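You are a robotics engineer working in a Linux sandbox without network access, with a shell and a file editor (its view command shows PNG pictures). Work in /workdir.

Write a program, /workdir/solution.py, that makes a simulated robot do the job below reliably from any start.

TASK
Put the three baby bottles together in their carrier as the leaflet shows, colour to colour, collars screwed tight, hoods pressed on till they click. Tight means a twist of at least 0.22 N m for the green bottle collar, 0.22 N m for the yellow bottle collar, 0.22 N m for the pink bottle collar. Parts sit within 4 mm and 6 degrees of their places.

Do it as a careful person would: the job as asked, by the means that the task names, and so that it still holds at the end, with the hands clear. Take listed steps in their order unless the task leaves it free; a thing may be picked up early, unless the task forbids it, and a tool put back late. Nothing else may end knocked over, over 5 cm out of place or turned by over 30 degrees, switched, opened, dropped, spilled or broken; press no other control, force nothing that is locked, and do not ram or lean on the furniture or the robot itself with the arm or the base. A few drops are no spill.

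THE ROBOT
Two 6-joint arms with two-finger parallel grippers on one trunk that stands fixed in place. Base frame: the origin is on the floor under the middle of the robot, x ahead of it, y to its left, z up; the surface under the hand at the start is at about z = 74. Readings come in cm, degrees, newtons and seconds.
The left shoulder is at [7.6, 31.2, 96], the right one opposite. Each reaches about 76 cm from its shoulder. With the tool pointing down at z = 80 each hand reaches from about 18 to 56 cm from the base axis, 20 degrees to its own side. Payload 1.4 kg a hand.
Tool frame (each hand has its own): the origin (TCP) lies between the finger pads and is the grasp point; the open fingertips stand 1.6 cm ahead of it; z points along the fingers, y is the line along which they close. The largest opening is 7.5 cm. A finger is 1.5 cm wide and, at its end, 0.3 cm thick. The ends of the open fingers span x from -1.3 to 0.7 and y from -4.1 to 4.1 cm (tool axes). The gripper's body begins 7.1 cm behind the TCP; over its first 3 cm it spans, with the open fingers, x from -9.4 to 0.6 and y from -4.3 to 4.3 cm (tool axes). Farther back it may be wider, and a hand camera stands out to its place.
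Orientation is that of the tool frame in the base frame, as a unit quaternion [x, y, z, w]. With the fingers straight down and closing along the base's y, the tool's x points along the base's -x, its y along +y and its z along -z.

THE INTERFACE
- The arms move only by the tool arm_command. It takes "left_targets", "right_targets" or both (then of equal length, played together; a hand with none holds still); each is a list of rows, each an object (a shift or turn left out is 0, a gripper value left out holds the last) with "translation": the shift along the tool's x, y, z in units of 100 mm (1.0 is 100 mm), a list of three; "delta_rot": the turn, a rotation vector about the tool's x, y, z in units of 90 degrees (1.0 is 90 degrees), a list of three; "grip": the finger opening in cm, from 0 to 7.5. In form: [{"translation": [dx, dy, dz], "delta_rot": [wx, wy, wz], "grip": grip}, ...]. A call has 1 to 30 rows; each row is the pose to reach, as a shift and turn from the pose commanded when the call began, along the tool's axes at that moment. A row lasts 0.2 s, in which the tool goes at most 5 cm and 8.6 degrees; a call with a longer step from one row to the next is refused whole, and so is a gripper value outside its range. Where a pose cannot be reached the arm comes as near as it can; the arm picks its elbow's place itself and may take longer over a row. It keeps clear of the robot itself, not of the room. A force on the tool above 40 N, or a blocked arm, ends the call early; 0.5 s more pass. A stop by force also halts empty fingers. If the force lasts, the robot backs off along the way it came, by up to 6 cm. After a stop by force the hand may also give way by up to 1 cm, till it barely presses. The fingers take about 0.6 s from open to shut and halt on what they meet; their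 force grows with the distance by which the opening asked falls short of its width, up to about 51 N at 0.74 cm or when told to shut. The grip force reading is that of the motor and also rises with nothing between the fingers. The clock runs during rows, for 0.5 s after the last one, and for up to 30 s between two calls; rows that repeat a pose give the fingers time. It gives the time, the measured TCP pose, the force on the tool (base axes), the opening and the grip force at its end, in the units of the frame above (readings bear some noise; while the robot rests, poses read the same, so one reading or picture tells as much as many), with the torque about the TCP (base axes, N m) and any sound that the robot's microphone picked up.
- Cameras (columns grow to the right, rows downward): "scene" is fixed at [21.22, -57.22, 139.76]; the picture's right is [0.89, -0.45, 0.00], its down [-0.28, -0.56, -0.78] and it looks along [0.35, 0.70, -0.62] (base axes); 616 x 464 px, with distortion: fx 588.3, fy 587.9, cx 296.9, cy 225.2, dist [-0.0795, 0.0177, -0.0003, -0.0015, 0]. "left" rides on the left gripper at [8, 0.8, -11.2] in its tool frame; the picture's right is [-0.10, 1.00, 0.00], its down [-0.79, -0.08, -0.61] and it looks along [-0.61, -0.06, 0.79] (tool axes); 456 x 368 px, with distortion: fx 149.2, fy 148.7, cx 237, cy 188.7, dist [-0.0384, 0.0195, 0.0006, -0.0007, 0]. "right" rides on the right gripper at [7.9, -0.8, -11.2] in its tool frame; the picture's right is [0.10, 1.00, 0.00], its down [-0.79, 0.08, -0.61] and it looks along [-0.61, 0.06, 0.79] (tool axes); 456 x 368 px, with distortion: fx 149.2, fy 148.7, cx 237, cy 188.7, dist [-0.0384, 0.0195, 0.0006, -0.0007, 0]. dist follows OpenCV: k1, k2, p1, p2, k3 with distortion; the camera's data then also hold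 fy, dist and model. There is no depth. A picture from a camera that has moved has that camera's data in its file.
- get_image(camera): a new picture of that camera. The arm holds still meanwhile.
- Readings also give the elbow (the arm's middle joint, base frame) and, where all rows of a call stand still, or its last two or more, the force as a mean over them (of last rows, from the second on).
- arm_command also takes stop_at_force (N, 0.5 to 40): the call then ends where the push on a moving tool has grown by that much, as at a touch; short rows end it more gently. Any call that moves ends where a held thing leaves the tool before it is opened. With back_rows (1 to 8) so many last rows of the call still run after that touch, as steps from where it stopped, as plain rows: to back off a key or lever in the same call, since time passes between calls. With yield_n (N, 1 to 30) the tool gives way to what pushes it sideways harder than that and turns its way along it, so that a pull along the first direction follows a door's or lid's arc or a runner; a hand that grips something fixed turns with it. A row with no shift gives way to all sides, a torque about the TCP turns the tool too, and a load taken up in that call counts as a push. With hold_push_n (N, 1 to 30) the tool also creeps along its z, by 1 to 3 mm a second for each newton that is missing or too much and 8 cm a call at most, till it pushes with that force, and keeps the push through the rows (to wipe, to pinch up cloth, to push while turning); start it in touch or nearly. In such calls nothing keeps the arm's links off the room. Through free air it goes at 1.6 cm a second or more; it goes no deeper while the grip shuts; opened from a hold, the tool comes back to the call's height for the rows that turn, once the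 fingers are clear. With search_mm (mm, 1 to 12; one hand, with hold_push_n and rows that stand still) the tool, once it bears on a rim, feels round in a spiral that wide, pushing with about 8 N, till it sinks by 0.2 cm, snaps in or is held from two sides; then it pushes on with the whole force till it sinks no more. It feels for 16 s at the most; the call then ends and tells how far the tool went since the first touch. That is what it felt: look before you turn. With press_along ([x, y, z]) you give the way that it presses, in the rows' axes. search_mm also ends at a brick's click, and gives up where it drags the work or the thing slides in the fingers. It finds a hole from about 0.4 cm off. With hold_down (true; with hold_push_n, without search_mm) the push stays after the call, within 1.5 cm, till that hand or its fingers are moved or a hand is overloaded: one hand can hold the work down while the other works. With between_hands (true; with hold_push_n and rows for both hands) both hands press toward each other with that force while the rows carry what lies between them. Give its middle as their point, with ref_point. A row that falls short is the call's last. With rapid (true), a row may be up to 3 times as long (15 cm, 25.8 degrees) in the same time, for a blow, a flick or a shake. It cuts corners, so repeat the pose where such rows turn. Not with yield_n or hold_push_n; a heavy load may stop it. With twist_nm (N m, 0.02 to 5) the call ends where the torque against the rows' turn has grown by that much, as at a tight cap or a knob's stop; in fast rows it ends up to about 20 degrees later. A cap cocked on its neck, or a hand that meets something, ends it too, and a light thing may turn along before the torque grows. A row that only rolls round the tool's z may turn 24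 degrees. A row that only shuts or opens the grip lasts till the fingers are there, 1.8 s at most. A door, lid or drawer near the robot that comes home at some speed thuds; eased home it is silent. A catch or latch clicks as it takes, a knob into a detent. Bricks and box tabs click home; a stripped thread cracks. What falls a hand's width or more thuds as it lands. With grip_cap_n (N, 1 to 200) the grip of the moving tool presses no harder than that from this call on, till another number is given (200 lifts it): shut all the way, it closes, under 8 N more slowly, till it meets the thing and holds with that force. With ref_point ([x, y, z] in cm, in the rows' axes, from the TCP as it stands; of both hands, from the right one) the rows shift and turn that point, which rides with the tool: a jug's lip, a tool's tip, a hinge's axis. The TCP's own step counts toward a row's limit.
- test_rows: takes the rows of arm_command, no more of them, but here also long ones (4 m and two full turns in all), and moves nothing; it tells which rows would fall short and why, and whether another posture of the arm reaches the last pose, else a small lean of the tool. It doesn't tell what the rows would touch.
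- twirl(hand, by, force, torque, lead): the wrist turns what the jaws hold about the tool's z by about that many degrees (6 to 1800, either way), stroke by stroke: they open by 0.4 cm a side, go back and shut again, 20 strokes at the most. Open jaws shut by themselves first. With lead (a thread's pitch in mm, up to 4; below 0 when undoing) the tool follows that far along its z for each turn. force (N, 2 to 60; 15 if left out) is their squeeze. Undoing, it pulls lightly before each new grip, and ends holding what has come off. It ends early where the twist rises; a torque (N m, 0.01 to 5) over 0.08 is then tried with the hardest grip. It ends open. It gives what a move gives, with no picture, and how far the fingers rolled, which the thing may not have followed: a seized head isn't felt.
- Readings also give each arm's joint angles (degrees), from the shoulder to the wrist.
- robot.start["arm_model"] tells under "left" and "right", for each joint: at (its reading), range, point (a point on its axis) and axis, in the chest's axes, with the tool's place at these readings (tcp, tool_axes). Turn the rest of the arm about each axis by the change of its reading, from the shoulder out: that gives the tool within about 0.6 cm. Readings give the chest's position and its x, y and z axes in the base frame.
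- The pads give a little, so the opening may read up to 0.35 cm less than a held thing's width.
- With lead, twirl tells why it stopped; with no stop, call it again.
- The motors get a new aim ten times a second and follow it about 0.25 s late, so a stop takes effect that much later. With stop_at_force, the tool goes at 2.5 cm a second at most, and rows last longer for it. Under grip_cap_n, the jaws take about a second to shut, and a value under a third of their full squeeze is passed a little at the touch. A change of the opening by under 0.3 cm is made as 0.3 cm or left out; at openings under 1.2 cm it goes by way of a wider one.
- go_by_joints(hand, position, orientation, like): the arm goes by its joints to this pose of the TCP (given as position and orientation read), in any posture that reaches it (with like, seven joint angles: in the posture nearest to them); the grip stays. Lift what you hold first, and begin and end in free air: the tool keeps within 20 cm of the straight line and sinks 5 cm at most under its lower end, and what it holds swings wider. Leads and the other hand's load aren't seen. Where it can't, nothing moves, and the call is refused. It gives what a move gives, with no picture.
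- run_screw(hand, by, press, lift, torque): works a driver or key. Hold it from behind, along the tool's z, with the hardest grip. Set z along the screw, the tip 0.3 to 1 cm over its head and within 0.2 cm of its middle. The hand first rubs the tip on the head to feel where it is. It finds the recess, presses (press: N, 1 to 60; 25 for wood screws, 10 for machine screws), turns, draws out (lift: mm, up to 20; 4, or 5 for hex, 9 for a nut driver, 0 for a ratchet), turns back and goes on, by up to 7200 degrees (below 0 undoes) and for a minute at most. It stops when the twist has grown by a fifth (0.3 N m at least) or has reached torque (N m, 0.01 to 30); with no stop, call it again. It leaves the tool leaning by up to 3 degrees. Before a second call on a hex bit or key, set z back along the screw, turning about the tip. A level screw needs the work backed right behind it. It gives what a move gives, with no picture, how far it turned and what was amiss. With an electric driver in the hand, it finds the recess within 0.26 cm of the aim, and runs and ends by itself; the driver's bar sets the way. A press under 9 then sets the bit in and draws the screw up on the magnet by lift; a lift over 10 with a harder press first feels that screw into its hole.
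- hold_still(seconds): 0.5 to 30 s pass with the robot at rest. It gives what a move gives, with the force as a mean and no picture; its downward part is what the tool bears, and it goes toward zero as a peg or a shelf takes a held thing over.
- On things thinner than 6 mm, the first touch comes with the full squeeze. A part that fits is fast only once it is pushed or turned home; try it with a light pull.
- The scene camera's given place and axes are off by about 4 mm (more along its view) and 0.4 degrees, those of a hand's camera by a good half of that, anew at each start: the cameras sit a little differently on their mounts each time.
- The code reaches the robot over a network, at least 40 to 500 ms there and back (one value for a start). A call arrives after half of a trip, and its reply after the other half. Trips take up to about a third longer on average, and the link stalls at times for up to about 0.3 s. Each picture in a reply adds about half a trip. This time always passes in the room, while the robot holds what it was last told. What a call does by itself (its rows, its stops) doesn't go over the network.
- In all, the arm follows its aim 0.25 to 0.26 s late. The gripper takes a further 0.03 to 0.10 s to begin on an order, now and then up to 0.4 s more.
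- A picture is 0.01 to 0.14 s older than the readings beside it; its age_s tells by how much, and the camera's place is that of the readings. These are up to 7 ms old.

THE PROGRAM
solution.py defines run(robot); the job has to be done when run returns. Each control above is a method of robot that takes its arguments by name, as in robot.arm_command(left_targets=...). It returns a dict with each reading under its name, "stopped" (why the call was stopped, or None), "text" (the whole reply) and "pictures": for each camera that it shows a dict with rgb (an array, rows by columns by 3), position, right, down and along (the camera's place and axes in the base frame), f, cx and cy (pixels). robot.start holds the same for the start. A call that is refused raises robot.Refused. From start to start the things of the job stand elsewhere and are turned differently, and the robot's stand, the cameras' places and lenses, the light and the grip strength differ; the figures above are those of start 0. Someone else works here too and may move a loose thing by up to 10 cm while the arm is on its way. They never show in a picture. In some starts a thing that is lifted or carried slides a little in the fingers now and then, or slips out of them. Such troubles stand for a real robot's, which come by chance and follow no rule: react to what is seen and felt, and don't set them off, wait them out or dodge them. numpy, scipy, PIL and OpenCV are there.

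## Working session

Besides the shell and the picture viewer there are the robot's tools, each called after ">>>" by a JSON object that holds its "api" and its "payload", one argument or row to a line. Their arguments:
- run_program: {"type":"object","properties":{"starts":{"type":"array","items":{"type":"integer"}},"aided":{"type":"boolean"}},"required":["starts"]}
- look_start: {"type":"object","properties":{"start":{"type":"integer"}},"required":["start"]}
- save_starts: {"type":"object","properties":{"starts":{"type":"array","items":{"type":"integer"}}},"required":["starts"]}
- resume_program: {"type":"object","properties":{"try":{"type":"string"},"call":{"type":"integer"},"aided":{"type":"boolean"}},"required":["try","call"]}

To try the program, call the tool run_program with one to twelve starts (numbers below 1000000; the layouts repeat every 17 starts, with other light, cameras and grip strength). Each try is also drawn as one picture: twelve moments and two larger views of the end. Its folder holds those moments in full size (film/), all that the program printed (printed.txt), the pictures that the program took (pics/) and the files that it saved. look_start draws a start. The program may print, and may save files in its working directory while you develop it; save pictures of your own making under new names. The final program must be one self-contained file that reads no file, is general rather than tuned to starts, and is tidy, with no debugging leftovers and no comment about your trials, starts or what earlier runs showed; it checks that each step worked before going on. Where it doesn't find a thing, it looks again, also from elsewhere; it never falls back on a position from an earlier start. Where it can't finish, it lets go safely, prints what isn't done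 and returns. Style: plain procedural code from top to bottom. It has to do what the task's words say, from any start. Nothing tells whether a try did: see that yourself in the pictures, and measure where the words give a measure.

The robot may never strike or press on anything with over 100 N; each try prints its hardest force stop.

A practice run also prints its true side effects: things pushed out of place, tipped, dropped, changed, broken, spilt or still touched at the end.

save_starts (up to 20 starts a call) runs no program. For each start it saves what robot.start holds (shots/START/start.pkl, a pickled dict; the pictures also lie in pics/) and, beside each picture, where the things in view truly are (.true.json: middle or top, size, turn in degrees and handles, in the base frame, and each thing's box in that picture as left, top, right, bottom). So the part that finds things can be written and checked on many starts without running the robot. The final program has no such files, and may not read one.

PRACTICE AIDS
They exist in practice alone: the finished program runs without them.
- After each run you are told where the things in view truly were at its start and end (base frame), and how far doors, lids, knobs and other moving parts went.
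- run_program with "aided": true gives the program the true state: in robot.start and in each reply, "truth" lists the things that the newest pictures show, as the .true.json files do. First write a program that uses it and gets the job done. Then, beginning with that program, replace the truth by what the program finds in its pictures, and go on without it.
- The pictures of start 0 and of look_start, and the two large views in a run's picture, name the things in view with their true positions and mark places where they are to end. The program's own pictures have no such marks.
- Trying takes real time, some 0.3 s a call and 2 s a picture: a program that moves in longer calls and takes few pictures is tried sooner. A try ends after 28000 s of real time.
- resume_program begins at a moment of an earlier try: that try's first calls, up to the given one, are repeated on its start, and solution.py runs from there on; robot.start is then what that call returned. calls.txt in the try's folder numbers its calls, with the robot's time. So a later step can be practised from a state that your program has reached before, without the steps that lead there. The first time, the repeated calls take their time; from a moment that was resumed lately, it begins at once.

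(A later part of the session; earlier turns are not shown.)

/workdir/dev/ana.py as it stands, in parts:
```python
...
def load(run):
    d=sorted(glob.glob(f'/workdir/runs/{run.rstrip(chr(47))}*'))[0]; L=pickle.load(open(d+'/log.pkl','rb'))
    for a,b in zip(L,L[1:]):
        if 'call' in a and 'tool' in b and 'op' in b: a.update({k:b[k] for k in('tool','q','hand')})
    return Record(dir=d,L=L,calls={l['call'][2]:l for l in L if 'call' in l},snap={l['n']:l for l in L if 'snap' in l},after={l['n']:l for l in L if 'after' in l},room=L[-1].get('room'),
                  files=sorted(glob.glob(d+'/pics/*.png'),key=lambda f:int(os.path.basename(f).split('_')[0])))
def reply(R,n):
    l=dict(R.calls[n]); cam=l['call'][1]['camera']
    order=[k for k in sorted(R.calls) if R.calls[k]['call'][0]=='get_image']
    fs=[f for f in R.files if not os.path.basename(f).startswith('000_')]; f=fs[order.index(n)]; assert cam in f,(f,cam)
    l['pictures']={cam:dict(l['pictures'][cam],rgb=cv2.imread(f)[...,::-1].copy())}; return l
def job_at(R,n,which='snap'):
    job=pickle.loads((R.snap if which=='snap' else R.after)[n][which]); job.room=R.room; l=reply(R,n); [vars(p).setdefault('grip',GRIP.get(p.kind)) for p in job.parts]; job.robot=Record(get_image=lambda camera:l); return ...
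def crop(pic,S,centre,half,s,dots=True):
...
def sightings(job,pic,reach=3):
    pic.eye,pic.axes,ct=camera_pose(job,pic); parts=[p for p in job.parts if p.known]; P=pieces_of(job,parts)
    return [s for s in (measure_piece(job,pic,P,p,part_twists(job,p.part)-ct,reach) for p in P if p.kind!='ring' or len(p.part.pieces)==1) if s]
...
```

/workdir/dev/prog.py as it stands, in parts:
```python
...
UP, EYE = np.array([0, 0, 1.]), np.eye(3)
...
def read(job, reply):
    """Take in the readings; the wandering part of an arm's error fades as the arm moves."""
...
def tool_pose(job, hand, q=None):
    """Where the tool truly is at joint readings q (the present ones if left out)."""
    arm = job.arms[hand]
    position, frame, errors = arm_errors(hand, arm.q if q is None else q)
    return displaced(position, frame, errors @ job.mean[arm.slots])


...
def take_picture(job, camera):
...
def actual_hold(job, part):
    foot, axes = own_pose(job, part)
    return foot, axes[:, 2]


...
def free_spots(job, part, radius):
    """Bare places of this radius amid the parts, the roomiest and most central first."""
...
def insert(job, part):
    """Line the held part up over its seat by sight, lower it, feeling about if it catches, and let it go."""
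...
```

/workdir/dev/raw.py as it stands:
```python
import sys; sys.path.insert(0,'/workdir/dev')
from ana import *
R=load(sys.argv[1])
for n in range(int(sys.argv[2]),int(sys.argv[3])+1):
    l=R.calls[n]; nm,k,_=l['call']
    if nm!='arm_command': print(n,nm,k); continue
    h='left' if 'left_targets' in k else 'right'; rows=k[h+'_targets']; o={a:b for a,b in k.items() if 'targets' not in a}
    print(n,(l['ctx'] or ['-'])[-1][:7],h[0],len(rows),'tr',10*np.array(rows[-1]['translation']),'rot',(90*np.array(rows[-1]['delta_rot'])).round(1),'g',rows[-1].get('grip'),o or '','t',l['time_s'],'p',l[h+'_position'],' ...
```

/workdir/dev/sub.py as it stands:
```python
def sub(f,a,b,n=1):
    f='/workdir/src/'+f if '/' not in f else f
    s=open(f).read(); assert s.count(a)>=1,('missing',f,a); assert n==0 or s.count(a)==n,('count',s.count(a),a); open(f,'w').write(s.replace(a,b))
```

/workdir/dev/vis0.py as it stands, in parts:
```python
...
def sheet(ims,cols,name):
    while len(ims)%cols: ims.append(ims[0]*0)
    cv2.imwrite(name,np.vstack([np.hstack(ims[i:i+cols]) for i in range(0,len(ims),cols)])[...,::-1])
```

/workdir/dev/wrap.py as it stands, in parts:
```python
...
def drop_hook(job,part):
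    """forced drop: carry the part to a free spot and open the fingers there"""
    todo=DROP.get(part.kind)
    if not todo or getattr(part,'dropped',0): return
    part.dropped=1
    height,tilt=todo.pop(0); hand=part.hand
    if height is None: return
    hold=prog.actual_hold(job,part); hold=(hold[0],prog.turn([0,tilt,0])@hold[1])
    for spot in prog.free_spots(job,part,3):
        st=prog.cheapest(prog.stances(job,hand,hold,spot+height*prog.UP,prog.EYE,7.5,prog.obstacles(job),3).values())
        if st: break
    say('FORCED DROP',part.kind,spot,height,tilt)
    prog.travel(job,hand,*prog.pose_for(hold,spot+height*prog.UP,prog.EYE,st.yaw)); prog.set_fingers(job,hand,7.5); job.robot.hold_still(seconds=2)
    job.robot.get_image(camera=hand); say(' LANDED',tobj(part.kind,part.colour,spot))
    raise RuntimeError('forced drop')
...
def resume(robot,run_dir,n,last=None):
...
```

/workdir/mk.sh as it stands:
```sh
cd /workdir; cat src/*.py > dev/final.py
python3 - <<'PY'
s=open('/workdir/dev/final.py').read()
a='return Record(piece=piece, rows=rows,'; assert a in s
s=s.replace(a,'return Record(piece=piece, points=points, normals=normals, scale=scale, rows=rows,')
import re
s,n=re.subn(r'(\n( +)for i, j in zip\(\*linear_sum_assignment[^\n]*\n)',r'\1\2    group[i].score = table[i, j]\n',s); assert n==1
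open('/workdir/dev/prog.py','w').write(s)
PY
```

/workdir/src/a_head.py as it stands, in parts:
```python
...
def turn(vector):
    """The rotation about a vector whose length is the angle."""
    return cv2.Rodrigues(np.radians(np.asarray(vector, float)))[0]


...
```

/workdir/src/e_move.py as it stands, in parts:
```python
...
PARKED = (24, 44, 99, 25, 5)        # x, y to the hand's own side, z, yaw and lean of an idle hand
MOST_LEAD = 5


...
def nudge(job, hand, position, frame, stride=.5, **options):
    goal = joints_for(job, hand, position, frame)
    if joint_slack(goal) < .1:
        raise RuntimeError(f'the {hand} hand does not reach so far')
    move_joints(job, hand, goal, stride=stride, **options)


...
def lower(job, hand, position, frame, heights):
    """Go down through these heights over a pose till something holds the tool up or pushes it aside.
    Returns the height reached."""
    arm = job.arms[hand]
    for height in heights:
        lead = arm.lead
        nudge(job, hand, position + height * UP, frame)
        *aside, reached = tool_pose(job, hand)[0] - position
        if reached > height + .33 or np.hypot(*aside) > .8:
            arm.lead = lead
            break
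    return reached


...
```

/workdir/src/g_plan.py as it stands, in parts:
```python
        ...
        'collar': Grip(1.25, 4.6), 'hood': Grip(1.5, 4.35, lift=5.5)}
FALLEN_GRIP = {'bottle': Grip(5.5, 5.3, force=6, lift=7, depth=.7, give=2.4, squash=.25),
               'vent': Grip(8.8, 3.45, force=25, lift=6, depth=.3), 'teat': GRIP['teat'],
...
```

```bash
cd /workdir; sed -n '14,200p' runs/047_start28/trace.txt | grep -v "SURVEY\|STEP" | head -50 | cut -c1-170
```

```text
88   sought yellow bottle [32.35 14.27 76.73] lying 156 centre [27.22 16.51 76.73] true (array([26.5, 16.8, 76.7]), 90)
88 FIT yellow bottle -> yellow try 2 t 169.2 cpu 18
88  plan left lean -90 yaw 180 way [0. 0. 1.] cost 13.0 at [32.35 14.27 76.73] lying 156 detour ['[41.96 29.96 76.7 ] lying -135']
91   look left bottle 96/0.96 tilt 90.0/90 e[ 0.72 -0.3   0.04]
94   look left bottle 118/0.94 tilt 90.0/90 e[ 0.72 -0.3   0.04]
99   look left bottle* 78/0.74 tilt 90.9/91 e[ 0.68 -0.27  0.17]
100   look scene bottle* 9/1.00 tilt 90.9/91 e[ 0.65 -0.26  0.18]
100  picked 3.13
100  set_down
104   look left bottle* 75/0.86 tilt 89.6/90 e[ 0.69 -0.3   0.24]
108   lower reached 0.07 F [0.3 1.9 9.4]
113   look left bottle 92/0.97 tilt 90.0/91 e[ 0.74 -0.3   0.1 ]
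113 FIT yellow bottle -> yellow try 3 t 237.0 cpu 24
113  plan right lean -40 yaw 180 way [0. 0. 1.] cost 12.2 at [41.8  29.86 76.7 ] lying -135 detour ['[ 32. -12.  74.]']
118   look right bottle 94/0.93 tilt 90.0/91 e[ 0.76 -0.32  0.11]
121   look right bottle 0/0.00 tilt 90.0/91 e[ 0.76 -0.31  0.11]
126   look right bottle* 0/0.00 tilt 89.8/90 e[ 0.7  -0.34  0.13]
127   look scene bottle* 20/1.00 tilt 90.3/90 e[ 0.59 -0.43  0.12]
127  picked 3.2
127  set_down
131   look right bottle* 0/0.00 tilt 0.7/1 e[ 0.53 -0.37  0.24]
135   lower reached 0.15 F [-2.6 -0.1  5.4]
140   look right bottle 0/0.00 tilt 0.0/0 e[ 0.5 -0.2  0. ]
140 ASIDE yellow hood
140  plan left lean 30 yaw 330 way [0. 0. 1.] cost 4.5 at [58.46  3.07 73.99] detour ['[44. 28. 74.]']
144   look left hood 64/1.00 tilt 0.0/0 e[ 0.67 -0.43 -0.02]
147   look left hood 74/0.93 tilt 0.0/0 e[ 0.68 -0.42 -0.02]
152   look left hood* 42/0.52 tilt 0.5/0 e[ 0.45 -0.42  0.09]
153   look scene hood* 0/0.00 tilt 0.5/0 e[ 0.45 -0.41  0.09]
153  picked 4.35
153  set_down
157   look left hood* 41/0.61 tilt 1.6/1 e[ 0.52 -0.32  0.17]
161   lower reached -0.02 F [-3.6 -0.9 10.5]
166   look left hood 68/1.00 tilt 0.0/0 e[ 0.71 -0.38  0.  ]
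166 FIT pink bottle -> pink try 1 t 368.2 cpu 50
166  plan left lean 20 yaw 315 way [0. 0. 1.] cost 0.5 at [38.44  2.59 73.95] detour []
169   look left bottle 76/0.99 tilt 0.2/0 e[ 0.64 -0.29 -0.05]
172   look left bottle 90/1.00 tilt 0.1/0 e[ 0.64 -0.28 -0.05]
177   look left bottle* 87/0.99 tilt 1.9/2 e[ 0.52 -0.21  0.18]
178   look scene bottle* 0/0.00 tilt 1.9/2 e[ 0.52 -0.21  0.18]
178  picked 3.4
178  insert
181   look scene bottle* 9/0.89 tilt 1.1/1 e[ 0.44 -0.25  0.12] | ring 0/0.00 tilt 0.1/0 e[ 0.66 -0.41  0.02] | REL [-0.22  0.16  0.1 ] | off [-0.09 -0.44  7.01]
182   look left bottle* 67/0.99 tilt 1.3/1 e[ 0.48 -0.27  0.15] | ring 60/0.95 tilt 0.1/0 e[ 0.65 -0.4   0.02] | REL [-0.17  0.13  0.13] | off [-0.02 -0.48  7.03]
185   look left bottle* 53/0.98 tilt 0.9/1 e[ 0.49 -0.3   0.22] | ring 37/0.92 tilt 0.1/0 e[ 0.64 -0.4   0.02] | REL [-0.15  0.1   0.2 ] | off [-0.54  0.44  3.8 ]
190   lower reached 2.19 F [-3.9  2.4  9.3]
192   look left bottle* 55/1.00 tilt 0.5/0 e[ 0.61 -0.37  0.11] | ring 64/0.92 tilt 0.1/0 e[ 0.68 -0.39  0.02] | REL [-0.07  0.01  0.09] | off [ 0.38 -0.21  3.19]
196   lower reached 2.68 F [-0.4  0.6  1.8]
198   look left bottle* 55/1.00 tilt 0.1/0 e[ 0.58 -0.37  0.1 ] | ring 62/0.86 tilt 0.1/0 e[ 0.68 -0.39  0.02] | REL [-0.09  0.02  0.08] | off [ 0.21 -0.08  3.48]
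203   lower reached 3.33 F [-2.2  1.4  0.5]
```

```bash
cd /workdir; sed -n '14,200p' runs/047_start28/trace.txt | grep -v "SURVEY\|STEP" | sed -n '51,90p' | cut -c1-190; python3 - <<'E'
import sys; sys.path.insert(0,'/workdir/dev')
from ana import *
R=load('047_start28')
order=[k for k in sorted(R.calls) if R.calls[k]['call'][0]=='get_image']
print(len(order),len(R.files),R.files[:4])
E
```

```text
205   look left bottle* 59/1.00 tilt 1.3/1 e[ 0.64 -0.32  0.01] | ring 64/0.98 tilt 0.1/0 e[ 0.67 -0.41  0.02] | REL [-0.04  0.09 -0.  ] | off [ 0.57 -0.39  4.1 ]
215   lower reached -0.08 F [-2.6  2.1  4.9]
220   look left bottle 25/1.00 tilt 1.3/0 e[ 0.66 -0.45 -0.06] | ring 30/0.90 tilt 0.1/0 e[ 0.69 -0.38  0.02] | REL [-0.03 -0.08 -0.08] | off [-0.03 -0.11 -0.08]
221   look scene bottle 0/0.00 tilt 1.3/0 e[ 0.66 -0.45 -0.06] | ring 0/0.00 tilt 0.1/0 e[ 0.69 -0.37  0.02] | REL [-0.03 -0.08 -0.08] | off [-0.03 -0.11 -0.08]
221 FIT yellow bottle -> yellow try 4 t 457.1 cpu 58
221  plan left lean 15 yaw 300 way [0. 0. 1.] cost 0.3 at [ 32.07 -12.03  73.99] detour []
223   look left bottle 76/0.96 tilt 0.1/0 e[ 0.57 -0.24 -0.02]
226   look left bottle 86/0.96 tilt 0.1/0 e[ 0.57 -0.24 -0.02]
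231   look left bottle* 90/0.99 tilt 0.2/0 e[ 0.53 -0.24 -0.04]
232   look scene bottle* 0/0.00 tilt 0.2/0 e[ 0.52 -0.24 -0.04]
232  picked 3.5
232  insert
236   look scene bottle* 9/0.61 tilt 0.2/0 e[ 0.66 -0.38 -0.03] | ring 28/0.58 tilt 0.2/0 e[ 0.74 -0.37  0.04] | REL [-0.08 -0.01 -0.06] | off [-0.58 -0.03  7.04]
237   look left bottle* 66/0.98 tilt 0.4/0 e[ 0.61 -0.34  0.09] | ring 50/0.98 tilt 0.2/0 e[ 0.74 -0.38  0.04] | REL [-0.13  0.04  0.05] | off [-0.67  0.03  7.15]
240   look left bottle* 52/0.98 tilt 0.2/1 e[ 0.65 -0.24  0.1 ] | ring 56/0.98 tilt 0.2/0 e[ 0.74 -0.38  0.04] | REL [-0.09  0.14  0.06] | off [-0.21  0.03  4.06]
250   lower reached 0.0 F [ 1.4 -0.7  2.6]
255   look left bottle 24/0.85 tilt 1.6/0 e[ 0.57 -0.38  0.02] | ring 32/0.81 tilt 0.2/0 e[ 0.74 -0.37  0.04] | REL [-0.18 -0.01 -0.01] | off [-0.09 -0.13 -0.01]
256   look scene bottle 7/1.00 tilt 1.7/0 e[ 0.6  -0.39 -0.06] | ring 11/0.91 tilt 0.2/0 e[ 0.77 -0.36  0.04] | REL [-0.16 -0.03 -0.1 ] | off [-0.1  -0.13 -0.09]
258 END cpu 63
48 49 ['/workdir/runs/047_start28/pics/087_left.png', '/workdir/runs/047_start28/pics/092_scene.png', '/workdir/runs/047_start28/pics/094_left.png', '/workdir/runs/047_start28/pics/096_left.png']
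```

```bash
cd /workdir; python3 - <<'E'
import sys; sys.path.insert(0,'/workdir/dev')
from sub import sub
sub('/workdir/dev/ana.py',"; f=fs[order.index(n)]","; fs=fs[len(fs)-len(order):]; f=fs[order.index(n)]")
sub('g_plan.py',"give=2.4, squash=.25","give=2.7, squash=.38")
E
sh mk.sh; python3 - <<'E'
import sys; sys.path.insert(0,'/workdir/dev')
from ana import *
R=load('047_start28'); ims=[]
for n in (118,121,131,140):
    job,l=job_at(R,n,'after'); pic=take_picture(job,l['call'][1]['camera']); S=sightings(job,pic)
    im=pic.image.copy(); im[pic.depth==0]=[0,0,120]; pic.image=im
    print(n,[(s.piece.kind,len(s.offset)) for s in S])
    ims.append(crop(pic,S,tool_pose(job,'right')[0],130,1.3))
vis0.sheet(ims,4,'view/a.png')
E
```

```text
118 [('bottle', 48), ('bottle', 94), ('vent', 26), ('vent', 30), ('teat', 42)]
121 [('bottle', 55), ('vent', 12), ('vent', 15), ('teat', 98)]
131 [('ring', 60), ('ring', 90), ('bottle', 26), ('teat', 13), ('teat', 52), ('collar', 40), ('collar', 36), ('collar', 42), ('hood', 58), ('hood', 18), ('hood', 42)]
140 [('ring', 72), ('ring', 78), ('teat', 36), ('teat', 46), ('collar', 44), ('collar', 25), ('collar', 40), ('hood', 56), ('hood', 32), ('hood', 40)]
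```

View /workdir/view/a.png

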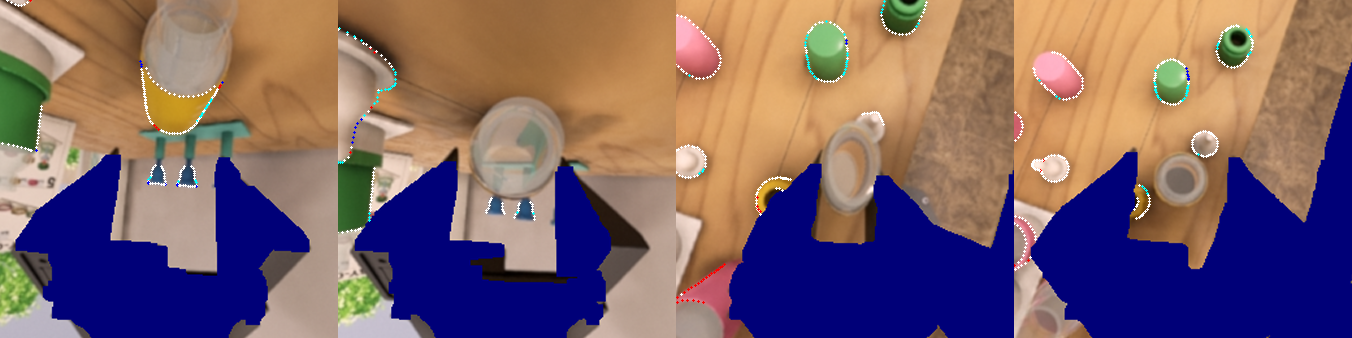

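```bash
cd /workdir; cat > solution.py <<'E'
import sys; sys.path.insert(0,'/workdir/dev')
import wrap
def run(robot):
    wrap.DROP={'bottle':[(None,0),(8,0)],'vent':[(3,0),(None,0),(8,0)],'teat':[(5,45)],'collar':[(None,0),(5,45)],'hood':[(5,45)]}
    wrap.run(robot)
E
```

```text
(no output)
```

>>> {"api": "run_program", "payload": {
  "starts": [20,23,25],
  "aided": true
}}

```text
start 20: the program ran to its end; ended at 804 s after 376 calls; force stops 0; side effects: dc teat2 is still touched; picture: runs/048_start20/film.png
truly, at the start (base frame, cm): bottle carrier middle [44.0, 11.5, 75.9], turned -168.0 degrees; green sleeved bottle middle [49.5, 30.6, 79.6], turned -100.0 degrees; vent tube middle [27.9, 41.2, 79.3], turned -126.0 degrees; teat middle [43.6, -13.6, 76.1], turned 110.0 degrees; yellow sleeved bottle middle [40.0, -1.8, 79.6], turned 80.0 degrees; vent tube middle [33.2, 37.4, 79.3], turned -126.0 degrees; teat middle [46.9, -19.6, 76.1], turned -110.0 degrees; pink sleeved bottle middle [23.6, 18.7, 79.6], turned 159.0 degrees; vent tube middle [38.4, 33.7, 79.3], turned -126.0 degrees; teat middle [31.8, -29.7, 76.1], turned -70.0 degrees; green bottle collar middle [53.8, -33.2, 75.3], turned 91.0 degrees; green bottle hood middle [31.6, -17.1, 76.0], turned 79.0 degrees; yellow bottle collar middle [51.0, -5.3, 75.3], turned 173.0 degrees; yellow bottle hood middle [29.0, -39.6, 76.0], turned 102.0 degrees; pink bottle collar middle [26.2, 2.4, 75.3], turned -146.0 degrees; pink bottle hood middle [24.8, -7.4, 76.0], turned -172.0 degrees
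truly, at the end (base frame, cm): bottle carrier middle [44.0, 11.5, 75.9], turned -168.0 degrees; green sleeved bottle middle [51.8, 13.2, 80.3], turned -117.0 degrees; vent tube middle [51.7, 13.3, 81.9], turned -153.0 degrees; teat middle [43.6, -13.6, 76.1], turned 110.0 degrees; yellow sleeved bottle middle [44.1, 11.5, 80.3], turned -17.0 degrees; vent tube middle [44.1, 11.5, 81.9], turned -167.0 degrees; teat middle [46.9, -19.6, 76.1], turned -110.0 degrees; pink sleeved bottle middle [36.2, 9.9, 80.3], turned 160.0 degrees; vent tube middle [36.2, 9.8, 81.9], turned -162.0 degrees; teat middle [32.0, -29.6, 80.7], turned -70.0 degrees; green bottle collar middle [53.8, -33.2, 75.3], turned 91.0 degrees; green bottle hood middle [29.9, -22.6, 76.0], turned 95.0 degrees; yellow bottle collar middle [51.0, -5.3, 75.3], turned 173.0 degrees; yellow bottle hood middle [29.0, -39.6, 76.0], turned 102.0 degrees; pink bottle collar middle [26.2, 2.4, 75.3], turned -146.0 degrees; pink bottle hood middle [24.8, -7.4, 76.0], turned -172.0 degrees
Trouble: forced drop
Trouble: forced drop
Trouble: forced drop
, part)
    ~~~~~~~~~~~~~^^^^^^^^^^^
  File "/workdir/dev/prog.py", line 1737, in plan_and_pick
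    pick(job, part, plan)
    ~~~~^^^^^^^^^^^^^^^^^
  File "/workdir/dev/wrap.py", line 53, in g
    if post: post(r,job,*a,**k)
             ~~~~^^^^^^^^^^^^^^
  File "/workdir/dev/wrap.py", line 93, in <lambda>
    hook('pick',lambda j,p,s:focus(p),lambda r,j,p,s:(say(' picked',j.arms[s.stance.hand].opening),p.hand and drop_hook(j,p)))
                                                                                                              ~~~~~~~~~^^^^^
  File "/workdir/dev/wrap.py", line 85, in drop_hook
    prog.travel(job,hand,*prog.pose_for(hold,spot+height*prog.UP,prog.EYE,st.yaw)); prog.set_fingers(job,hand,7.5); job.robot.hold_still(seconds=2)
                                                                          ^^^^^^
AttributeError: 'NoneType' object has no attribute 'yaw'

start 23: the program ran to its end; ended at 770 s after 404 calls; force stops 0; side effects: dc teat1 is still touched; picture: runs/048_start23/film.png
truly, at the start (base frame, cm): bottle carrier middle [51.7, 7.7, 75.9], turned -92.0 degrees; green sleeved bottle middle [57.8, 29.5, 79.6], turned 159.0 degrees; vent tube middle [45.2, 39.9, 79.3], turned -97.0 degrees; teat middle [41.2, -7.1, 76.1], turned 108.0 degrees; yellow sleeved bottle middle [35.6, 47.1, 79.6], turned 34.0 degrees; vent tube middle [51.6, 39.2, 79.3], turned -97.0 degrees; teat middle [31.9, 16.3, 76.1], turned -101.0 degrees; pink sleeved bottle middle [38.8, 24.5, 79.6], turned 75.0 degrees; vent tube middle [58.1, 38.4, 79.3], turned -97.0 degrees; teat middle [60.7, -7.6, 76.1], turned 120.0 degrees; green bottle collar middle [50.8, -9.5, 75.3], turned -55.0 degrees; green bottle hood middle [35.8, -14.9, 76.0], turned -37.0 degrees; yellow bottle collar middle [45.9, -30.4, 75.3],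 turned -162.0 degrees; yellow bottle hood middle [39.4, 0.3, 76.0], turned 159.0 degrees; pink bottle collar middle [39.5, 11.6, 75.3], turned -177.0 degrees; pink bottle hood middle [64.1, -36.3, 76.0], turned -78.0 degrees
truly, at the end (base frame, cm): bottle carrier middle [51.7, 7.7, 75.9], turned -92.0 degrees; green sleeved bottle middle [51.9, 15.8, 80.3], turned 144.0 degrees; vent tube middle [51.9, 15.8, 81.9], turned -119.0 degrees; teat middle [41.2, -7.1, 76.1], turned 108.0 degrees; yellow sleeved bottle middle [51.8, 7.7, 80.3], turned -27.0 degrees; vent tube middle [51.8, 7.7, 81.9], turned -141.0 degrees; teat middle [31.9, 16.1, 80.9], turned -101.0 degrees; pink sleeved bottle middle [51.4, -0.2, 80.3], turned 60.0 degrees; vent tube middle [51.4, -0.2, 81.9], turned 134.0 degrees; teat middle [60.7, -7.6, 76.1], turned 120.0 degrees; green bottle collar middle [50.8, -9.5, 75.3], turned -55.0 degrees; green bottle hood middle [35.8, -14.9, 76.0], turned -37.0 degrees; yellow bottle collar middle [45.9, -30.4, 75.3], turned -162.0 degrees; yellow bottle hood middle [39.4, 0.3, 76.0], turned 159.0 degrees; pink bottle collar middle [39.5, 11.6, 75.3], turned -177.0 degrees; pink bottle hood middle [64.1, -36.3, 76.0], turned -78.0 degrees
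Trouble: forced drop
Trouble: forced drop
Trouble: forced drop
Trouble: the blue vent is not to be seen where it was
, part)
    ~~~~~~~~~~~~~^^^^^^^^^^^
  File "/workdir/dev/prog.py", line 1737, in plan_and_pick
    pick(job, part, plan)
    ~~~~^^^^^^^^^^^^^^^^^
  File "/workdir/dev/wrap.py", line 53, in g
    if post: post(r,job,*a,**k)
             ~~~~^^^^^^^^^^^^^^
  File "/workdir/dev/wrap.py", line 93, in <lambda>
    hook('pick',lambda j,p,s:focus(p),lambda r,j,p,s:(say(' picked',j.arms[s.stance.hand].opening),p.hand and drop_hook(j,p)))
                                                                                                              ~~~~~~~~~^^^^^
  File "/workdir/dev/wrap.py", line 85, in drop_hook
    prog.travel(job,hand,*prog.pose_for(hold,spot+height*prog.UP,prog.EYE,st.yaw)); prog.set_fingers(job,hand,7.5); job.robot.hold_still(seconds=2)
                                                                          ^^^^^^
AttributeError: 'NoneType' object has no attribute 'yaw'

start 25: the program ran to its end; ended at 936 s after 423 calls; force stops 0; side effects: dc teat2 is still touched; picture: runs/048_start25/film.png
truly, at the start (base frame, cm): bottle carrier middle [56.4, 11.4, 75.9], turned -90.0 degrees; green sleeved bottle middle [33.5, 30.7, 79.6], turned 161.0 degrees; vent tube middle [45.2, 38.0, 79.3], turned -84.0 degrees; teat middle [45.2, 9.6, 76.1], turned 28.0 degrees; yellow sleeved bottle middle [42.6, 22.7, 79.6], turned 0.0 degrees; vent tube middle [51.6, 38.7, 79.3], turned -84.0 degrees; teat middle [42.7, -14.2, 76.1], turned 134.0 degrees; pink sleeved bottle middle [48.9, 49.6, 79.6], turned 67.0 degrees; vent tube middle [58.1, 39.3, 79.3], turned -84.0 degrees; teat middle [39.9, -26.4, 76.1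], turned 40.0 degrees; green bottle collar middle [60.5, -5.7, 75.3], turned 177.0 degrees; green bottle hood middle [66.1, -16.4, 76.0], turned -23.0 degrees; yellow bottle collar middle [34.2, 8.7, 75.3], turned 35.0 degrees; yellow bottle hood middle [55.1, -27.1, 76.0], turned -167.0 degrees; pink bottle collar middle [43.6, -2.6, 75.3], turned -178.0 degrees; pink bottle hood middle [52.5, -9.2, 76.0], turned -85.0 degrees
truly, at the end (base frame, cm): bottle carrier middle [56.4, 11.4, 75.9], turned -90.0 degrees; green sleeved bottle middle [56.5, 19.4, 80.3], turned 145.0 degrees; vent tube middle [56.4, 11.4, 81.9], turned -118.0 degrees; teat middle [45.2, 9.6, 76.1], turned 28.0 degrees; yellow sleeved bottle middle [56.4, 11.4, 80.3], turned 0.0 degrees; vent tube middle [56.6, 3.4, 81.9], turned -133.0 degrees; teat middle [42.7, -14.2, 76.1], turned 134.0 degrees; pink sleeved bottle middle [56.6, 3.4, 80.3], turned 10.0 degrees; vent tube middle [56.5, 19.5, 81.9], turned -116.0 degrees; teat middle [40.1, -26.4, 80.7], turned 42.0 degrees; green bottle collar middle [60.5, -5.7, 75.3], turned 177.0 degrees; green bottle hood middle [66.1, -16.4, 76.0], turned -23.0 degrees; yellow bottle collar middle [34.2, 8.7, 75.3], turned 35.0 degrees; yellow bottle hood middle [55.1, -27.1, 76.0], turned -167.0 degrees; pink bottle collar middle [43.6, -2.6, 75.3], turned -178.0 degrees; pink bottle hood middle [52.5, -9.2, 76.0], turned -85.0 degrees
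Trouble: forced drop
Trouble: the pink bottle catches on the way in
Trouble: forced drop
Trouble: forced drop
, part)
    ~~~~~~~~~~~~~^^^^^^^^^^^
  File "/workdir/dev/prog.py", line 1737, in plan_and_pick
    pick(job, part, plan)
    ~~~~^^^^^^^^^^^^^^^^^
  File "/workdir/dev/wrap.py", line 53, in g
    if post: post(r,job,*a,**k)
             ~~~~^^^^^^^^^^^^^^
  File "/workdir/dev/wrap.py", line 93, in <lambda>
    hook('pick',lambda j,p,s:focus(p),lambda r,j,p,s:(say(' picked',j.arms[s.stance.hand].opening),p.hand and drop_hook(j,p)))
                                                                                                              ~~~~~~~~~^^^^^
  File "/workdir/dev/wrap.py", line 85, in drop_hook
    prog.travel(job,hand,*prog.pose_for(hold,spot+height*prog.UP,prog.EYE,st.yaw)); prog.set_fingers(job,hand,7.5); job.robot.hold_still(seconds=2)
                                                                          ^^^^^^
AttributeError: 'NoneType' object has no attribute 'yaw'
```

```bash
cd /workdir; for s in 20 23 25; do echo "== $s"; grep "FORCED\|LANDED\|TROUBLE\|sought\|plan\|picked\|STEP teat" runs/048_start$s/trace.txt | sed 's/ way \[[^]]*\]//; s/array//' | cut -c1-135 | grep -v "detour \[\]$" ; done
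```

```text
== 20
32  picked 3.46
61  picked 3.46
61 FORCED DROP bottle [38. -2. 74.] 8 0
65  LANDED (([34.2, -9.9, 76.7]), 90)
65 TROUBLE forced drop
86   sought yellow bottle [37.38 -4.64 76.75] lying -110 centre [35.45 -9.9  76.75] true (([34.2, -9.9, 76.7]), 90)
86  plan right lean -85 yaw 180 cost 16.8 at [37.38 -4.64 76.75] lying -110 detour ['[39.96 -2.04 76.7 ] lying -135']
98  picked 3.15
109  plan right lean -40 yaw 180 cost 11.9 at [39.99 -1.91 76.7 ] lying -135 detour ['[38. -8. 74.]']
121  picked 3.34
146  picked 3.42
174  picked 3.38
207  picked 3.38
207 FORCED DROP vent [38. -2. 74.] 3 0
213  LANDED (([36.4, -1.5, 78.5]), 0)
213 TROUBLE forced drop
237   sought blue vent [37.6  -1.38 74.66] centre [37.6  -1.37 79.16] true (([36.4, -1.5, 78.5]), 0)
249  picked 3.31
280  picked 3.38
309  picked 3.42
309 FORCED DROP vent [26. 12. 74.] 8 0
313  LANDED (([24.8, 12.1, 78.5]), 1)
313 TROUBLE forced drop
334   sought blue vent [26.   12.01 74.64] centre [26.   12.01 79.14] true (([24.8, 12.1, 78.5]), 1)
346  picked 3.34
364 STEP teat
376  picked 2.05
376 FORCED DROP teat [46. -4. 74.] 5 45
    plan_and_pick(job, part)
  File "/workdir/dev/prog.py", line 1737, in plan_and_pick
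    pick(job, part, plan)
    hook('pick',lambda j,p,s:focus(p),lambda r,j,p,s:(say(' picked',j.arms[s.stance.hand].opening),p.hand and drop_hook(j,p)))
== 23
32  picked 3.45
66  picked 3.48
66 FORCED DROP bottle [34.  6. 74.] 8 0
72  LANDED (([33.1,  5.6, 79.6]), 0)
72 TROUBLE forced drop
93   sought yellow bottle [33.77  5.88 73.94] centre [33.77  5.88 79.54] true (([33.1,  5.6, 79.6]), 0)
105  picked 3.48
138  picked 3.47
173  picked 3.35
173 FORCED DROP vent [34.  6. 74.] 3 0
178  LANDED (([33.4,  5.4, 78.5]), 1)
178 TROUBLE forced drop
199   sought blue vent [33.91  5.92 74.61] centre [33.92  5.92 79.11] true (([33.4,  5.4, 78.5]), 1)
211  picked 3.34
242  picked 3.39
272  picked 3.39
272 FORCED DROP vent [40. 22. 74.] 8 0
276  LANDED (([39. , 21.6, 78.5]), 0)
276 TROUBLE forced drop
297   sought blue vent [39.46 21.87 74.66] centre [39.46 21.87 79.16] true (([39. , 21.6, 78.5]), 0)
309 TROUBLE the blue vent is not to be seen where it was
335   sought blue vent [39.18 21.11 74.45] lying 62 centre [41.3  25.02 75.16] true (([40.7, 24.7, 75.1]), 81)
335  plan left lean 85 yaw 0 cost 9.3 at [39.18 21.11 74.45] lying 62 detour ['[40.   17.56 74.4 ] lying 90']
347  picked 3.41
372  picked 3.34
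392 STEP teat
404  picked 1.85
404 FORCED DROP teat [44. 26. 74.] 5 45
    plan_and_pick(job, part)
  File "/workdir/dev/prog.py", line 1737, in plan_and_pick
    pick(job, part, plan)
    hook('pick',lambda j,p,s:focus(p),lambda r,j,p,s:(say(' picked',j.arms[s.stance.hand].opening),p.hand and drop_hook(j,p)))
== 25
32  picked 3.36
61  picked 3.46
61 FORCED DROP bottle [36.  0. 74.] 8 0
66  LANDED (([36. ,  0.9, 79.6]), 0)
66 TROUBLE forced drop
87   sought pink bottle [35.9   0.46 73.96] centre [35.9   0.47 79.56] true (([36. ,  0.9, 79.6]), 0)
101  picked 3.46
156 TROUBLE the pink bottle catches on the way in
182  picked 3.46
211  picked 3.42
243  picked 3.36
243 FORCED DROP vent [36.  0. 74.] 3 0
248  LANDED (([36.1,  0.7, 78.5]), 0)
248 TROUBLE forced drop
271   sought blue vent [35.88  0.48 74.69] centre [35.88  0.48 79.19] true (([36.1,  0.7, 78.5]), 0)
283  picked 3.33
315  picked 3.36
354  picked 3.36
354 FORCED DROP vent [40. 16. 74.] 8 0
358  LANDED (([40.1, 16.3, 78.5]), 0)
358 TROUBLE forced drop
379   sought blue vent [39.93 16.01 74.61] centre [39.93 16.01 79.11] true (([40.1, 16.3, 78.5]), 0)
391  picked 3.36
410 STEP teat
423  picked 1.76
423 FORCED DROP teat [40.  8. 74.] 5 45
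    plan_and_pick(job, part)
  File "/workdir/dev/prog.py", line 1737, in plan_and_pick
    pick(job, part, plan)
    hook('pick',lambda j,p,s:focus(p),lambda r,j,p,s:(say(' picked',j.arms[s.stance.hand].opening),p.hand and drop_hook(j,p)))
```

```bash
cd /workdir; awk '$1>=87 && $1<=200' runs/048_start25/trace.txt | grep -v "STEP\|SURVEY" | sed 's/  */ /g; s/| ring \([0-9]*\/[0-9.]*\) tilt [^|]*|/| ring \1 |/' | cut -c1-170 | head -52
```

```text
87 look right stray rg:48/0.3
87 sought pink bottle [35.9 0.46 73.96] centre [35.9 0.47 79.56] true (array([36. , 0.9, 79.6]), 0)
87 FIT pink bottle -> pink try 2 t 201.3 cpu 37
87 plan left lean 40 yaw 315 way [0. 0. 1.] cost 2.4 at [35.9 0.46 73.96] detour []
90 look left bottle 84/0.88 tilt 0.0/0 e[-0.11 -0.43 -0.04]
93 look left bottle 94/0.96 tilt 0.1/0 e[-0.11 -0.42 -0.05]
100 look left bottle* 88/1.00 tilt 0.7/1 e[-0.14 -0.32 -0.08]
101 look scene bottle* 0/0.00 tilt 0.7/1 e[-0.14 -0.32 -0.08]
101 picked 3.46
101 insert
103 look scene bottle* 0/0.00 tilt 0.7/1 e[-0.29 -0.44 -0.12] | ring 0/0.00 | REL [-0.33 -0.02 -0.16] | off [-0.15 0.22 7.24]
104 look left bottle* 87/1.00 tilt 1.0/1 e[-0.12 -0.41 -0.04] | ring 70/0.96 | REL [-0.14 0. -0.07] | off [0.05 0.2 7.33]
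108 look left bottle* 71/1.00 tilt 0.4/1 e[-0.11 -0.41 -0.04] | ring 68/0.96 | REL [-0.12 -0.02 -0.07] | off [-0.03 -0.16 3.93]
115 lower reached 2.46 F [-1.9 0.7 5.8]
117 look left bottle* 66/1.00 tilt 3.4/4 e[-0.04 -0.36 0.04] | ring 45/0.93 | REL [-0.04 -0.02 0.01] | off [-0.32 0.25 3.12]
121 lower reached 3.42 F [ 2. -0.7 1.3]
123 look left bottle* 73/1.00 tilt 0.7/1 e[-0.05 -0.39 0.02] | ring 71/0.97 | REL [-0.02 -0.03 -0.01] | off [0.15 0.02 3.59]
128 lower reached 3.3 F [-0.1 0.6 1.9]
130 look left bottle* 80/0.97 tilt 1.0/2 e[-0.08 -0.4 -0.04] | ring 73/1.00 | REL [-0.06 -0.03 -0.07] | off [ 0.61 -0.4 4.33]
134 lower reached 3.27 F [ 4. -1.7 0. ]
136 look left bottle* 75/1.00 tilt 0.6/1 e[-0.07 -0.38 -0.03] | ring 72/0.97 | REL [-0.07 0.02 -0.07] | off [ 0.39 -0.11 3.73]
142 lower reached 2.37 F [0.4 0.9 5. ]
144 look left bottle* 72/1.00 tilt 3.9/4 e[-0.05 -0.38 0.04] | ring 46/0.97 | REL [-0.04 -0.03 0. ] | off [-0.59 0.13 3.32]
148 lower reached 3.33 F [ 1.2 -0.2 0.6]
150 look left bottle* 82/0.98 tilt 0.4/1 e[-0.09 -0.34 -0.1 ] | ring 74/0.99 | REL [-0.06 0. -0.13] | off [ 0.46 -0.07 3.87]
155 lower reached 3.29 F [ 0.2 -0.7 2.4]
156 TROUBLE the pink bottle catches on the way in
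156 back_out left
159 set_down
162 look left bottle* 91/0.90 tilt 0.3/0 e[-0.1 -0.43 -0.01]
166 lower reached 0.03 F [-4.3 3.7 3. ]
171 look left bottle 66/0.99 tilt 0.0/0 e[-0.12 -0.31 -0. ]
171 FIT pink bottle -> pink try 3 t 383.1 cpu 44
171 plan left lean 30 yaw 315 way [0. 0. 1.] cost 1.6 at [35.98 0.08 74. ] detour []
173 look left bottle 75/0.99 tilt 0.0/0 e[-0.14 -0.28 -0. ]
176 look left bottle 91/0.97 tilt 0.1/0 e[-0.15 -0.27 -0. ]
181 look left bottle* 87/0.98 tilt 1.4/1 e[-0.31 -0.2 0.21]
182 look scene bottle* 0/0.00 tilt 1.4/1 e[-0.31 -0.19 0.21]
182 picked 3.46
182 insert
184 look scene bottle* 0/0.00 tilt 0.4/1 e[-0.35 -0.31 0.15] | ring 0/0.00 | REL [-0.41 0.09 0.12] | off [-0.03 0.06 6.92]
185 look left bottle* 79/1.00 tilt 0.6/1 e[-0.21 -0.31 0.23] | ring 63/0.94 | REL [-0.24 0.09 0.2 ] | off [0.15 0.03 7. ]
187 look left bottle* 59/1.00 tilt 1.1/1 e[-0.16 -0.39 0.12] | ring 42/0.90 | REL [-0.18 -0. 0.09] | off [-0.48 0.07 3.39]
193 lower reached 0.79 F [-1.9 1.4 2.7]
198 look left bottle 28/1.00 tilt 0.9/0 e[-0.15 -0.34 -0. ] | ring 30/0.87 | REL [-0.16 0.03 -0.03] | off [-0. -0.05 -0.03]
199 look scene bottle 0/0.00 tilt 0.9/0 e[-0.15 -0.34 0. ] | ring 0/0.00 | REL [-0.16 0.03 -0.03] | off [-0. -0.05 -0.03]
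199 FIT green bottle -> green try 1 t 437.0 cpu 51
199 plan left lean 20 yaw 0 way [0. 0. 1.] cost 0.5 at [33.38 30.36 74.02] detour []
```

```bash
cd /workdir; python3 - <<'E'
import glob,re
for d in sorted(glob.glob('runs/03[5-9]*')+glob.glob('runs/04[0178]*')):
    try: L=open(d+'/trace.txt').read().split('\n')
    except: continue
    kind=None; out={}; ins=False
    for l in L:
        if ' FIT ' in l: kind=l.split()[3]; ins=False
        if l.endswith(' insert'): out.setdefault(kind,[]).append(0); ins=True
        if 'set_down' in l or 'PRESS' in l or 'SCREW' in l: ins=False
        if 'lower reached' in l and ins: out[kind][-1]+=1
    print(d[5:],' '.join(k[0]+':'+''.join(map(str,v)) for k,v in out.items()))
E
```

```text
035_start13 b:111 v:11102 t:11000000
035_start4 
035_start7 b:412 v:111 t:111 c:412 h:111
035_start9 b:111 v:111 t:1111 c:112 h:111
036_start0 b:111 v:111 t:111 c:112 h:1011
036_start1 b:121 v:10030000
036_start13 b:111 v:111 t:111 c:111 h:111
036_start4 b:111 v:111 t:111 c:121 h:11
037_start1 
037_start10 b:113 v:121 t:1111 c:121 h:124
037_start2 b:121 v:111 t:111 c:111 h:111
037_start3 
037_start4 
037_start5 b:111 v:2011 t:1111 c:121 h:111
037_start6 
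037_start8 b:111 v:211 t:1111 c:1110
038_start1 b:211 v:111 t:111 c:111 h:111
038_start11 b:111 v:211 t:111 c:111 h:211
038_start12 b:111 v:212 t:1111 c:112 h:111
038_start14 b:111 v:111 t:111 c:212 h:111
038_start3 b:111 v:111 t:11000012
038_start4 b:211 v:111 t:111 c:26201 h:111
038_start6 b:411 v:111 t:10101
038_start8 b:111 v:412 t:1111 c:1
039_start15 b:111 v:112 t:1111 c:111 h:111
039_start16 b:111 v:121 t:111 c:7111 h:111
039_start17 b:112 v:111 t:111 c:111 h:111
039_start3 b:111 v:111 t:1111 c:111 h:111
039_start6 b:115 v:131 t:121 c:111 h:111
039_start8 b:111 v:124 t:1111 c:121 h:2111
041_start19 b:1
041_start22 b:11
041_start28 b:11
041_start29 b:14
047_start28 b:41
048_start20 b:111 v:111
048_start23 b:111 v:111
048_start25 b:1711 v:121
```

```bash
cd /workdir; python3 - <<'E'
import glob,re
out={}
for d in sorted(glob.glob('runs/03[7-9]*')+glob.glob('runs/04[0178]*')):
    try: L=open(d+'/trace.txt').read().split('\n')
    except: continue
    kind=None; ins=False
    for l in L:
        if ' FIT ' in l: kind=l.split()[3]; ins=False
        if l.endswith(' insert'): out.setdefault(kind,[]).append([d[5:].replace('_start','_')]); ins=True
        if 'set_down' in l or 'PRESS' in l or 'SCREW' in l: ins=False
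        if 'lower reached' in l and ins:
            m=re.search(r'reached (\S+) F \[(.*)\]',l); out[kind][-1].append(f'{float(m[1]):.2f}/{float(m[2].split()[2]):.0f}')
for k,v in out.items():
    print(k,len(v),'; '.join(' '.join(x) for x in v if len(x)>2))
E
python3 dev/raw.py 048_start25 105 134 | grep -v get_image | cut -c1-150 | sed 's/ g None//; s/op .*//'
```

```text
bottle 73 037_10 2.38/13 2.32/14 -0.08/6; 037_2 2.66/0 0.03/10; 038_1 2.28/8 0.07/1; 038_4 3.37/2 -0.21/0; 038_6 2.52/8 2.80/2 2.04/2 -0.02/4; 039_17 2.05/1 -0.05/2; 039_6 2.06/2 2.78/1 3.27/0 3.28/0 -0.07/2; 041_29 2.31/8 2.05/2 2.67/2 -0.01/1; 047_28 2.19/9 2.68/2 3.33/0 -0.08/5; 048_25 2.46/6 3.42/1 3.30/2 3.27/0 2.37/5 3.33/1 3.29/2
vent 64 037_10 2.96/-1 1.22/2; 037_5 5.35/2 1.10/2; 037_8 5.55/0 1.22/2; 038_11 3.09/2 1.06/2; 038_12 5.34/2 1.09/2; 038_12 8.63/2 1.11/1; 038_8 3.04/2 7.85/-0 5.49/3 1.17/2; 038_8 3.14/1 1.12/3; 039_15 5.66/2 1.06/2; 039_16 2.95/2 1.19/3; 039_6 3.13/2 3.03/2 1.17/2; 039_8 3.11/2 1.15/3; 039_8 3.06/2 2.94/2 3.04/3 1.16/3; 048_25 5.34/-2 1.39/3
teat 69 038_3 1.00/9 1.01/6; 039_6 0.91/2 -0.13/4
collar 50 037_10 1.14/6 -0.10/3; 037_5 0.98/12 0.06/4; 038_12 0.88/8 0.04/4; 038_14 1.41/10 0.09/10; 038_14 0.74/10 0.01/5; 038_4 0.83/7 -0.13/0; 038_4 0.95/6 0.86/5 0.84/4 0.89/11 1.33/2 -0.19/3; 038_4 1.00/10 1.03/5; 039_16 0.89/7 1.44/2 1.36/2 1.34/3 1.06/8 0.79/4 2.06/1; 039_8 1.34/6 0.03/7
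hood 43 037_10 1.23/2 -0.03/6; 037_10 1.30/3 1.33/2 1.24/3 -0.16/3; 038_11 1.28/1 -0.10/2; 039_8 0.74/-1 0.04/1
105 settle l 6 tr [ 0.38 -0.3   0.46] rot [-0.3  0.4  0.8]  t 257.2 p [55.8, 3.33, 93.08] F [-8.4, 5.3, -2.5] 
106 settle l 5 tr [-0.07  0.1   0.11] rot [-0.3 -0.3  0.2]  t 259.1 p [55.94, 3.27, 93.04] F [1.4, 0.3, 1.3] 
107 insert l 10 tr [1.67 0.08 1.88] rot [-0.2 -0.2  0.2] {'stop_at_force': 20} t 262.1 p [56.04, 3.23, 90.45] F [-0.3, 0.2, 1.6] 
109 settle l 5 tr [0.2  0.04 0.16] rot [-0.2  0.1  0.2]  t 264.8 p [56.11, 3.22, 90.18] F [-0.1, 0.4, 2.1] 
110 settle l 5 tr [ 0.03  0.04 -0.07] rot [-0.   0.   0.1]  t 266.9 p [55.98, 3.33, 89.98] F [2.8, -1.7, 0.7] 
111 settle l 5 tr [-0.12  0.02 -0.09] rot [-0.1 -0.2  0.1]  t 268.8 p [55.99, 3.32, 90.02] F [-4.2, 2.2, -1.9] 
112 settle l 5 tr [-0.1   0.03 -0.07] rot [-0.1 -0.1  0.1]  t 270.8 p [56.02, 3.35, 90.04] F [3.4, -1.1, -0.7] 
113 lower l 6 tr [ 0.45 -0.01  0.52] rot [ 0.2 -0.1 -0.1]  t 272.9 p [56.05, 3.34, 89.7] F [3.6, -0.3, 1.2] 
114 lower l 6 tr [ 0.52 -0.02  0.56] rot [ 0.2  0.  -0.1]  t 275.1 p [56.19, 3.54, 89.1] F [-0.1, 0.0, 2.1] 
115 lower l 6 tr [ 0.53 -0.16  0.56] rot [ 0.2  0.1 -0.1]  t 277.2 p [56.55, 3.12, 89.0] F [-1.9, 0.7, 5.8] 
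116 insert l 9 tr [-1.37  0.02 -1.47] rot [-0. -0. -0.]  t 279.9 p [56.34, 3.36, 89.73] F [0.8, -0.6, -4.2] 
118 settle l 8 tr [-0.27  0.03 -0.3 ] rot [-0.2 -3.7 -0. ]  t 283.2 p [55.96, 3.5, 90.01] F [4.4, -2.3, -3.1] 
119 settle l 5 tr [-0.25  0.02  0.02] rot [ 0.  -0.6 -0.2]  t 285.2 p [56.16, 3.43, 90.12] F [9.2, -5.4, -0.2] 
120 settle l 5 tr [-0.12 -0.   -0.03] rot [ 0.  -0.1 -0.1]  t 287.1 p [56.32, 3.37, 90.38] F [-1.5, 0.8, -3.0] 
121 lower l 6 tr [ 0.64 -0.03  0.56] rot [ 0.1  0.1 -0.2]  t 289.2 p [56.26, 3.4, 90.01] F [2.0, -0.7, 1.3] 
122 insert l 6 tr [-0.44 -0.   -0.7 ] rot [0. 0. 0.]  t 291.3 p [56.22, 3.45, 90.26] F [7.2, -3.9, -2.3] 
124 settle l 5 tr [ 0.21 -0.   -0.36] rot [ 0.1 -0.9 -0.3]  t 294.1 p [55.7, 3.76, 90.26] F [7.6, -5.3, -2.2] 
125 settle l 5 tr [-0.1  -0.02  0.03] rot [-0.1 -0.4 -0.1]  t 296.0 p [55.67, 3.68, 90.4] F [5.6, -2.2, -1.1] 
126 settle l 5 tr [-0.03  0.03  0.08] rot [-0.1  0.   0.1]  t 297.9 p [55.67, 3.68, 90.41] F [4.8, -2.3, -2.0] 
127 settle l 5 tr [-0.03  0.03  0.08] rot [-0.1  0.   0.1]  t 299.9 p [55.73, 3.62, 90.47] F [-4.4, 1.7, -1.8] 
128 lower l 6 tr [0.62 0.04 0.62] rot [-0.1  0.   0.1]  t 302.0 p [55.91, 3.42, 89.95] F [-0.1, 0.6, 1.9] 
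129 insert l 6 tr [-0.73  0.01 -0.39] rot [ 0. -0.  0.]  t 304.2 p [56.39, 3.27, 90.89] F [-6.3, 3.2, -2.5] 
131 settle l 6 tr [0.56 0.18 0.  ] rot [-0.1  0.3  0.2]  t 307.0 p [55.88, 3.67, 89.94] F [4.9, -3.1, -0.5] 
132 settle l 5 tr [-0.17  0.06 -0.09] rot [-0.1 -0.3  0.2]  t 308.9 p [55.92, 3.74, 90.04] F [-2.3, 0.4, -4.1] 
133 settle l 5 tr [-0.13  0.02 -0.05] rot [ 0.  -0.2  0.2]  t 310.8 p [56.01, 3.79, 90.14] F [3.5, -2.8, -2.8] 
134 lower l 6 tr [ 0.53 -0.05  0.51] rot [-0.1 -0.1  0. ]  t 312.9 p [56.01, 3.69, 89.83] F [4.0, -1.7, 0.0] 
```

```bash
cd /workdir; python3 - <<'E'
import sys; sys.path.insert(0,'dev')
from sub import sub
sub('e_move.py','''    Returns the height reached."""
    arm = job.arms[hand]
    for height in heights:
        lead = arm.lead
        nudge(job, hand, position + height * UP, frame)
        *aside, reached = tool_pose(job, hand)[0] - position
        if reached > height + .33 or np.hypot(*aside) > .8:
''','''    Sticking joints may do the same, so they get a second nudge. Returns the height reached."""
    arm = job.arms[hand]
    for height in heights:
        lead = arm.lead
        for _ in range(2):
            nudge(job, hand, position + height * UP, frame)
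            *aside, reached = tool_pose(job, hand)[0] - position
            if reached < height + .33 or arm.force[2] > FIRM_TOUCH:
                break
        if reached > height + .33 or np.hypot(*aside) > .8:
''')
sub('e_move.py',"MOST_LEAD = 5\n","MOST_LEAD = 5                       # degrees by which a joint is aimed past its goal\nFIRM_TOUCH = 10\n")
sub('/workdir/dev/wrap.py',"""    hold=prog.actual_hold(job,part); hold=(hold[0],prog.turn([0,tilt,0])@hold[1])
    for spot in prog.free_spots(job,part,3):
""","""    h0=prog.actual_hold(job,part)
    for tilt,spot in [(t,s) for t in (tilt,-tilt,.7*tilt,-.7*tilt,0) for s in prog.free_spots(job,part,3)]:
        hold=(h0[0],prog.turn([0,tilt,0])@h0[1])
""")
E
sh mk.sh; cat > solution.py <<'E'
import sys; sys.path.insert(0,'/workdir/dev')
import wrap
def run(robot):
    wrap.DROP={'teat':[(6,55),(6,-55)],'collar':[(None,0),(6,55)],'hood':[(6,55)]}
    wrap.resume(robot,'048_start20',364)
E
```

```text
(no output)
```

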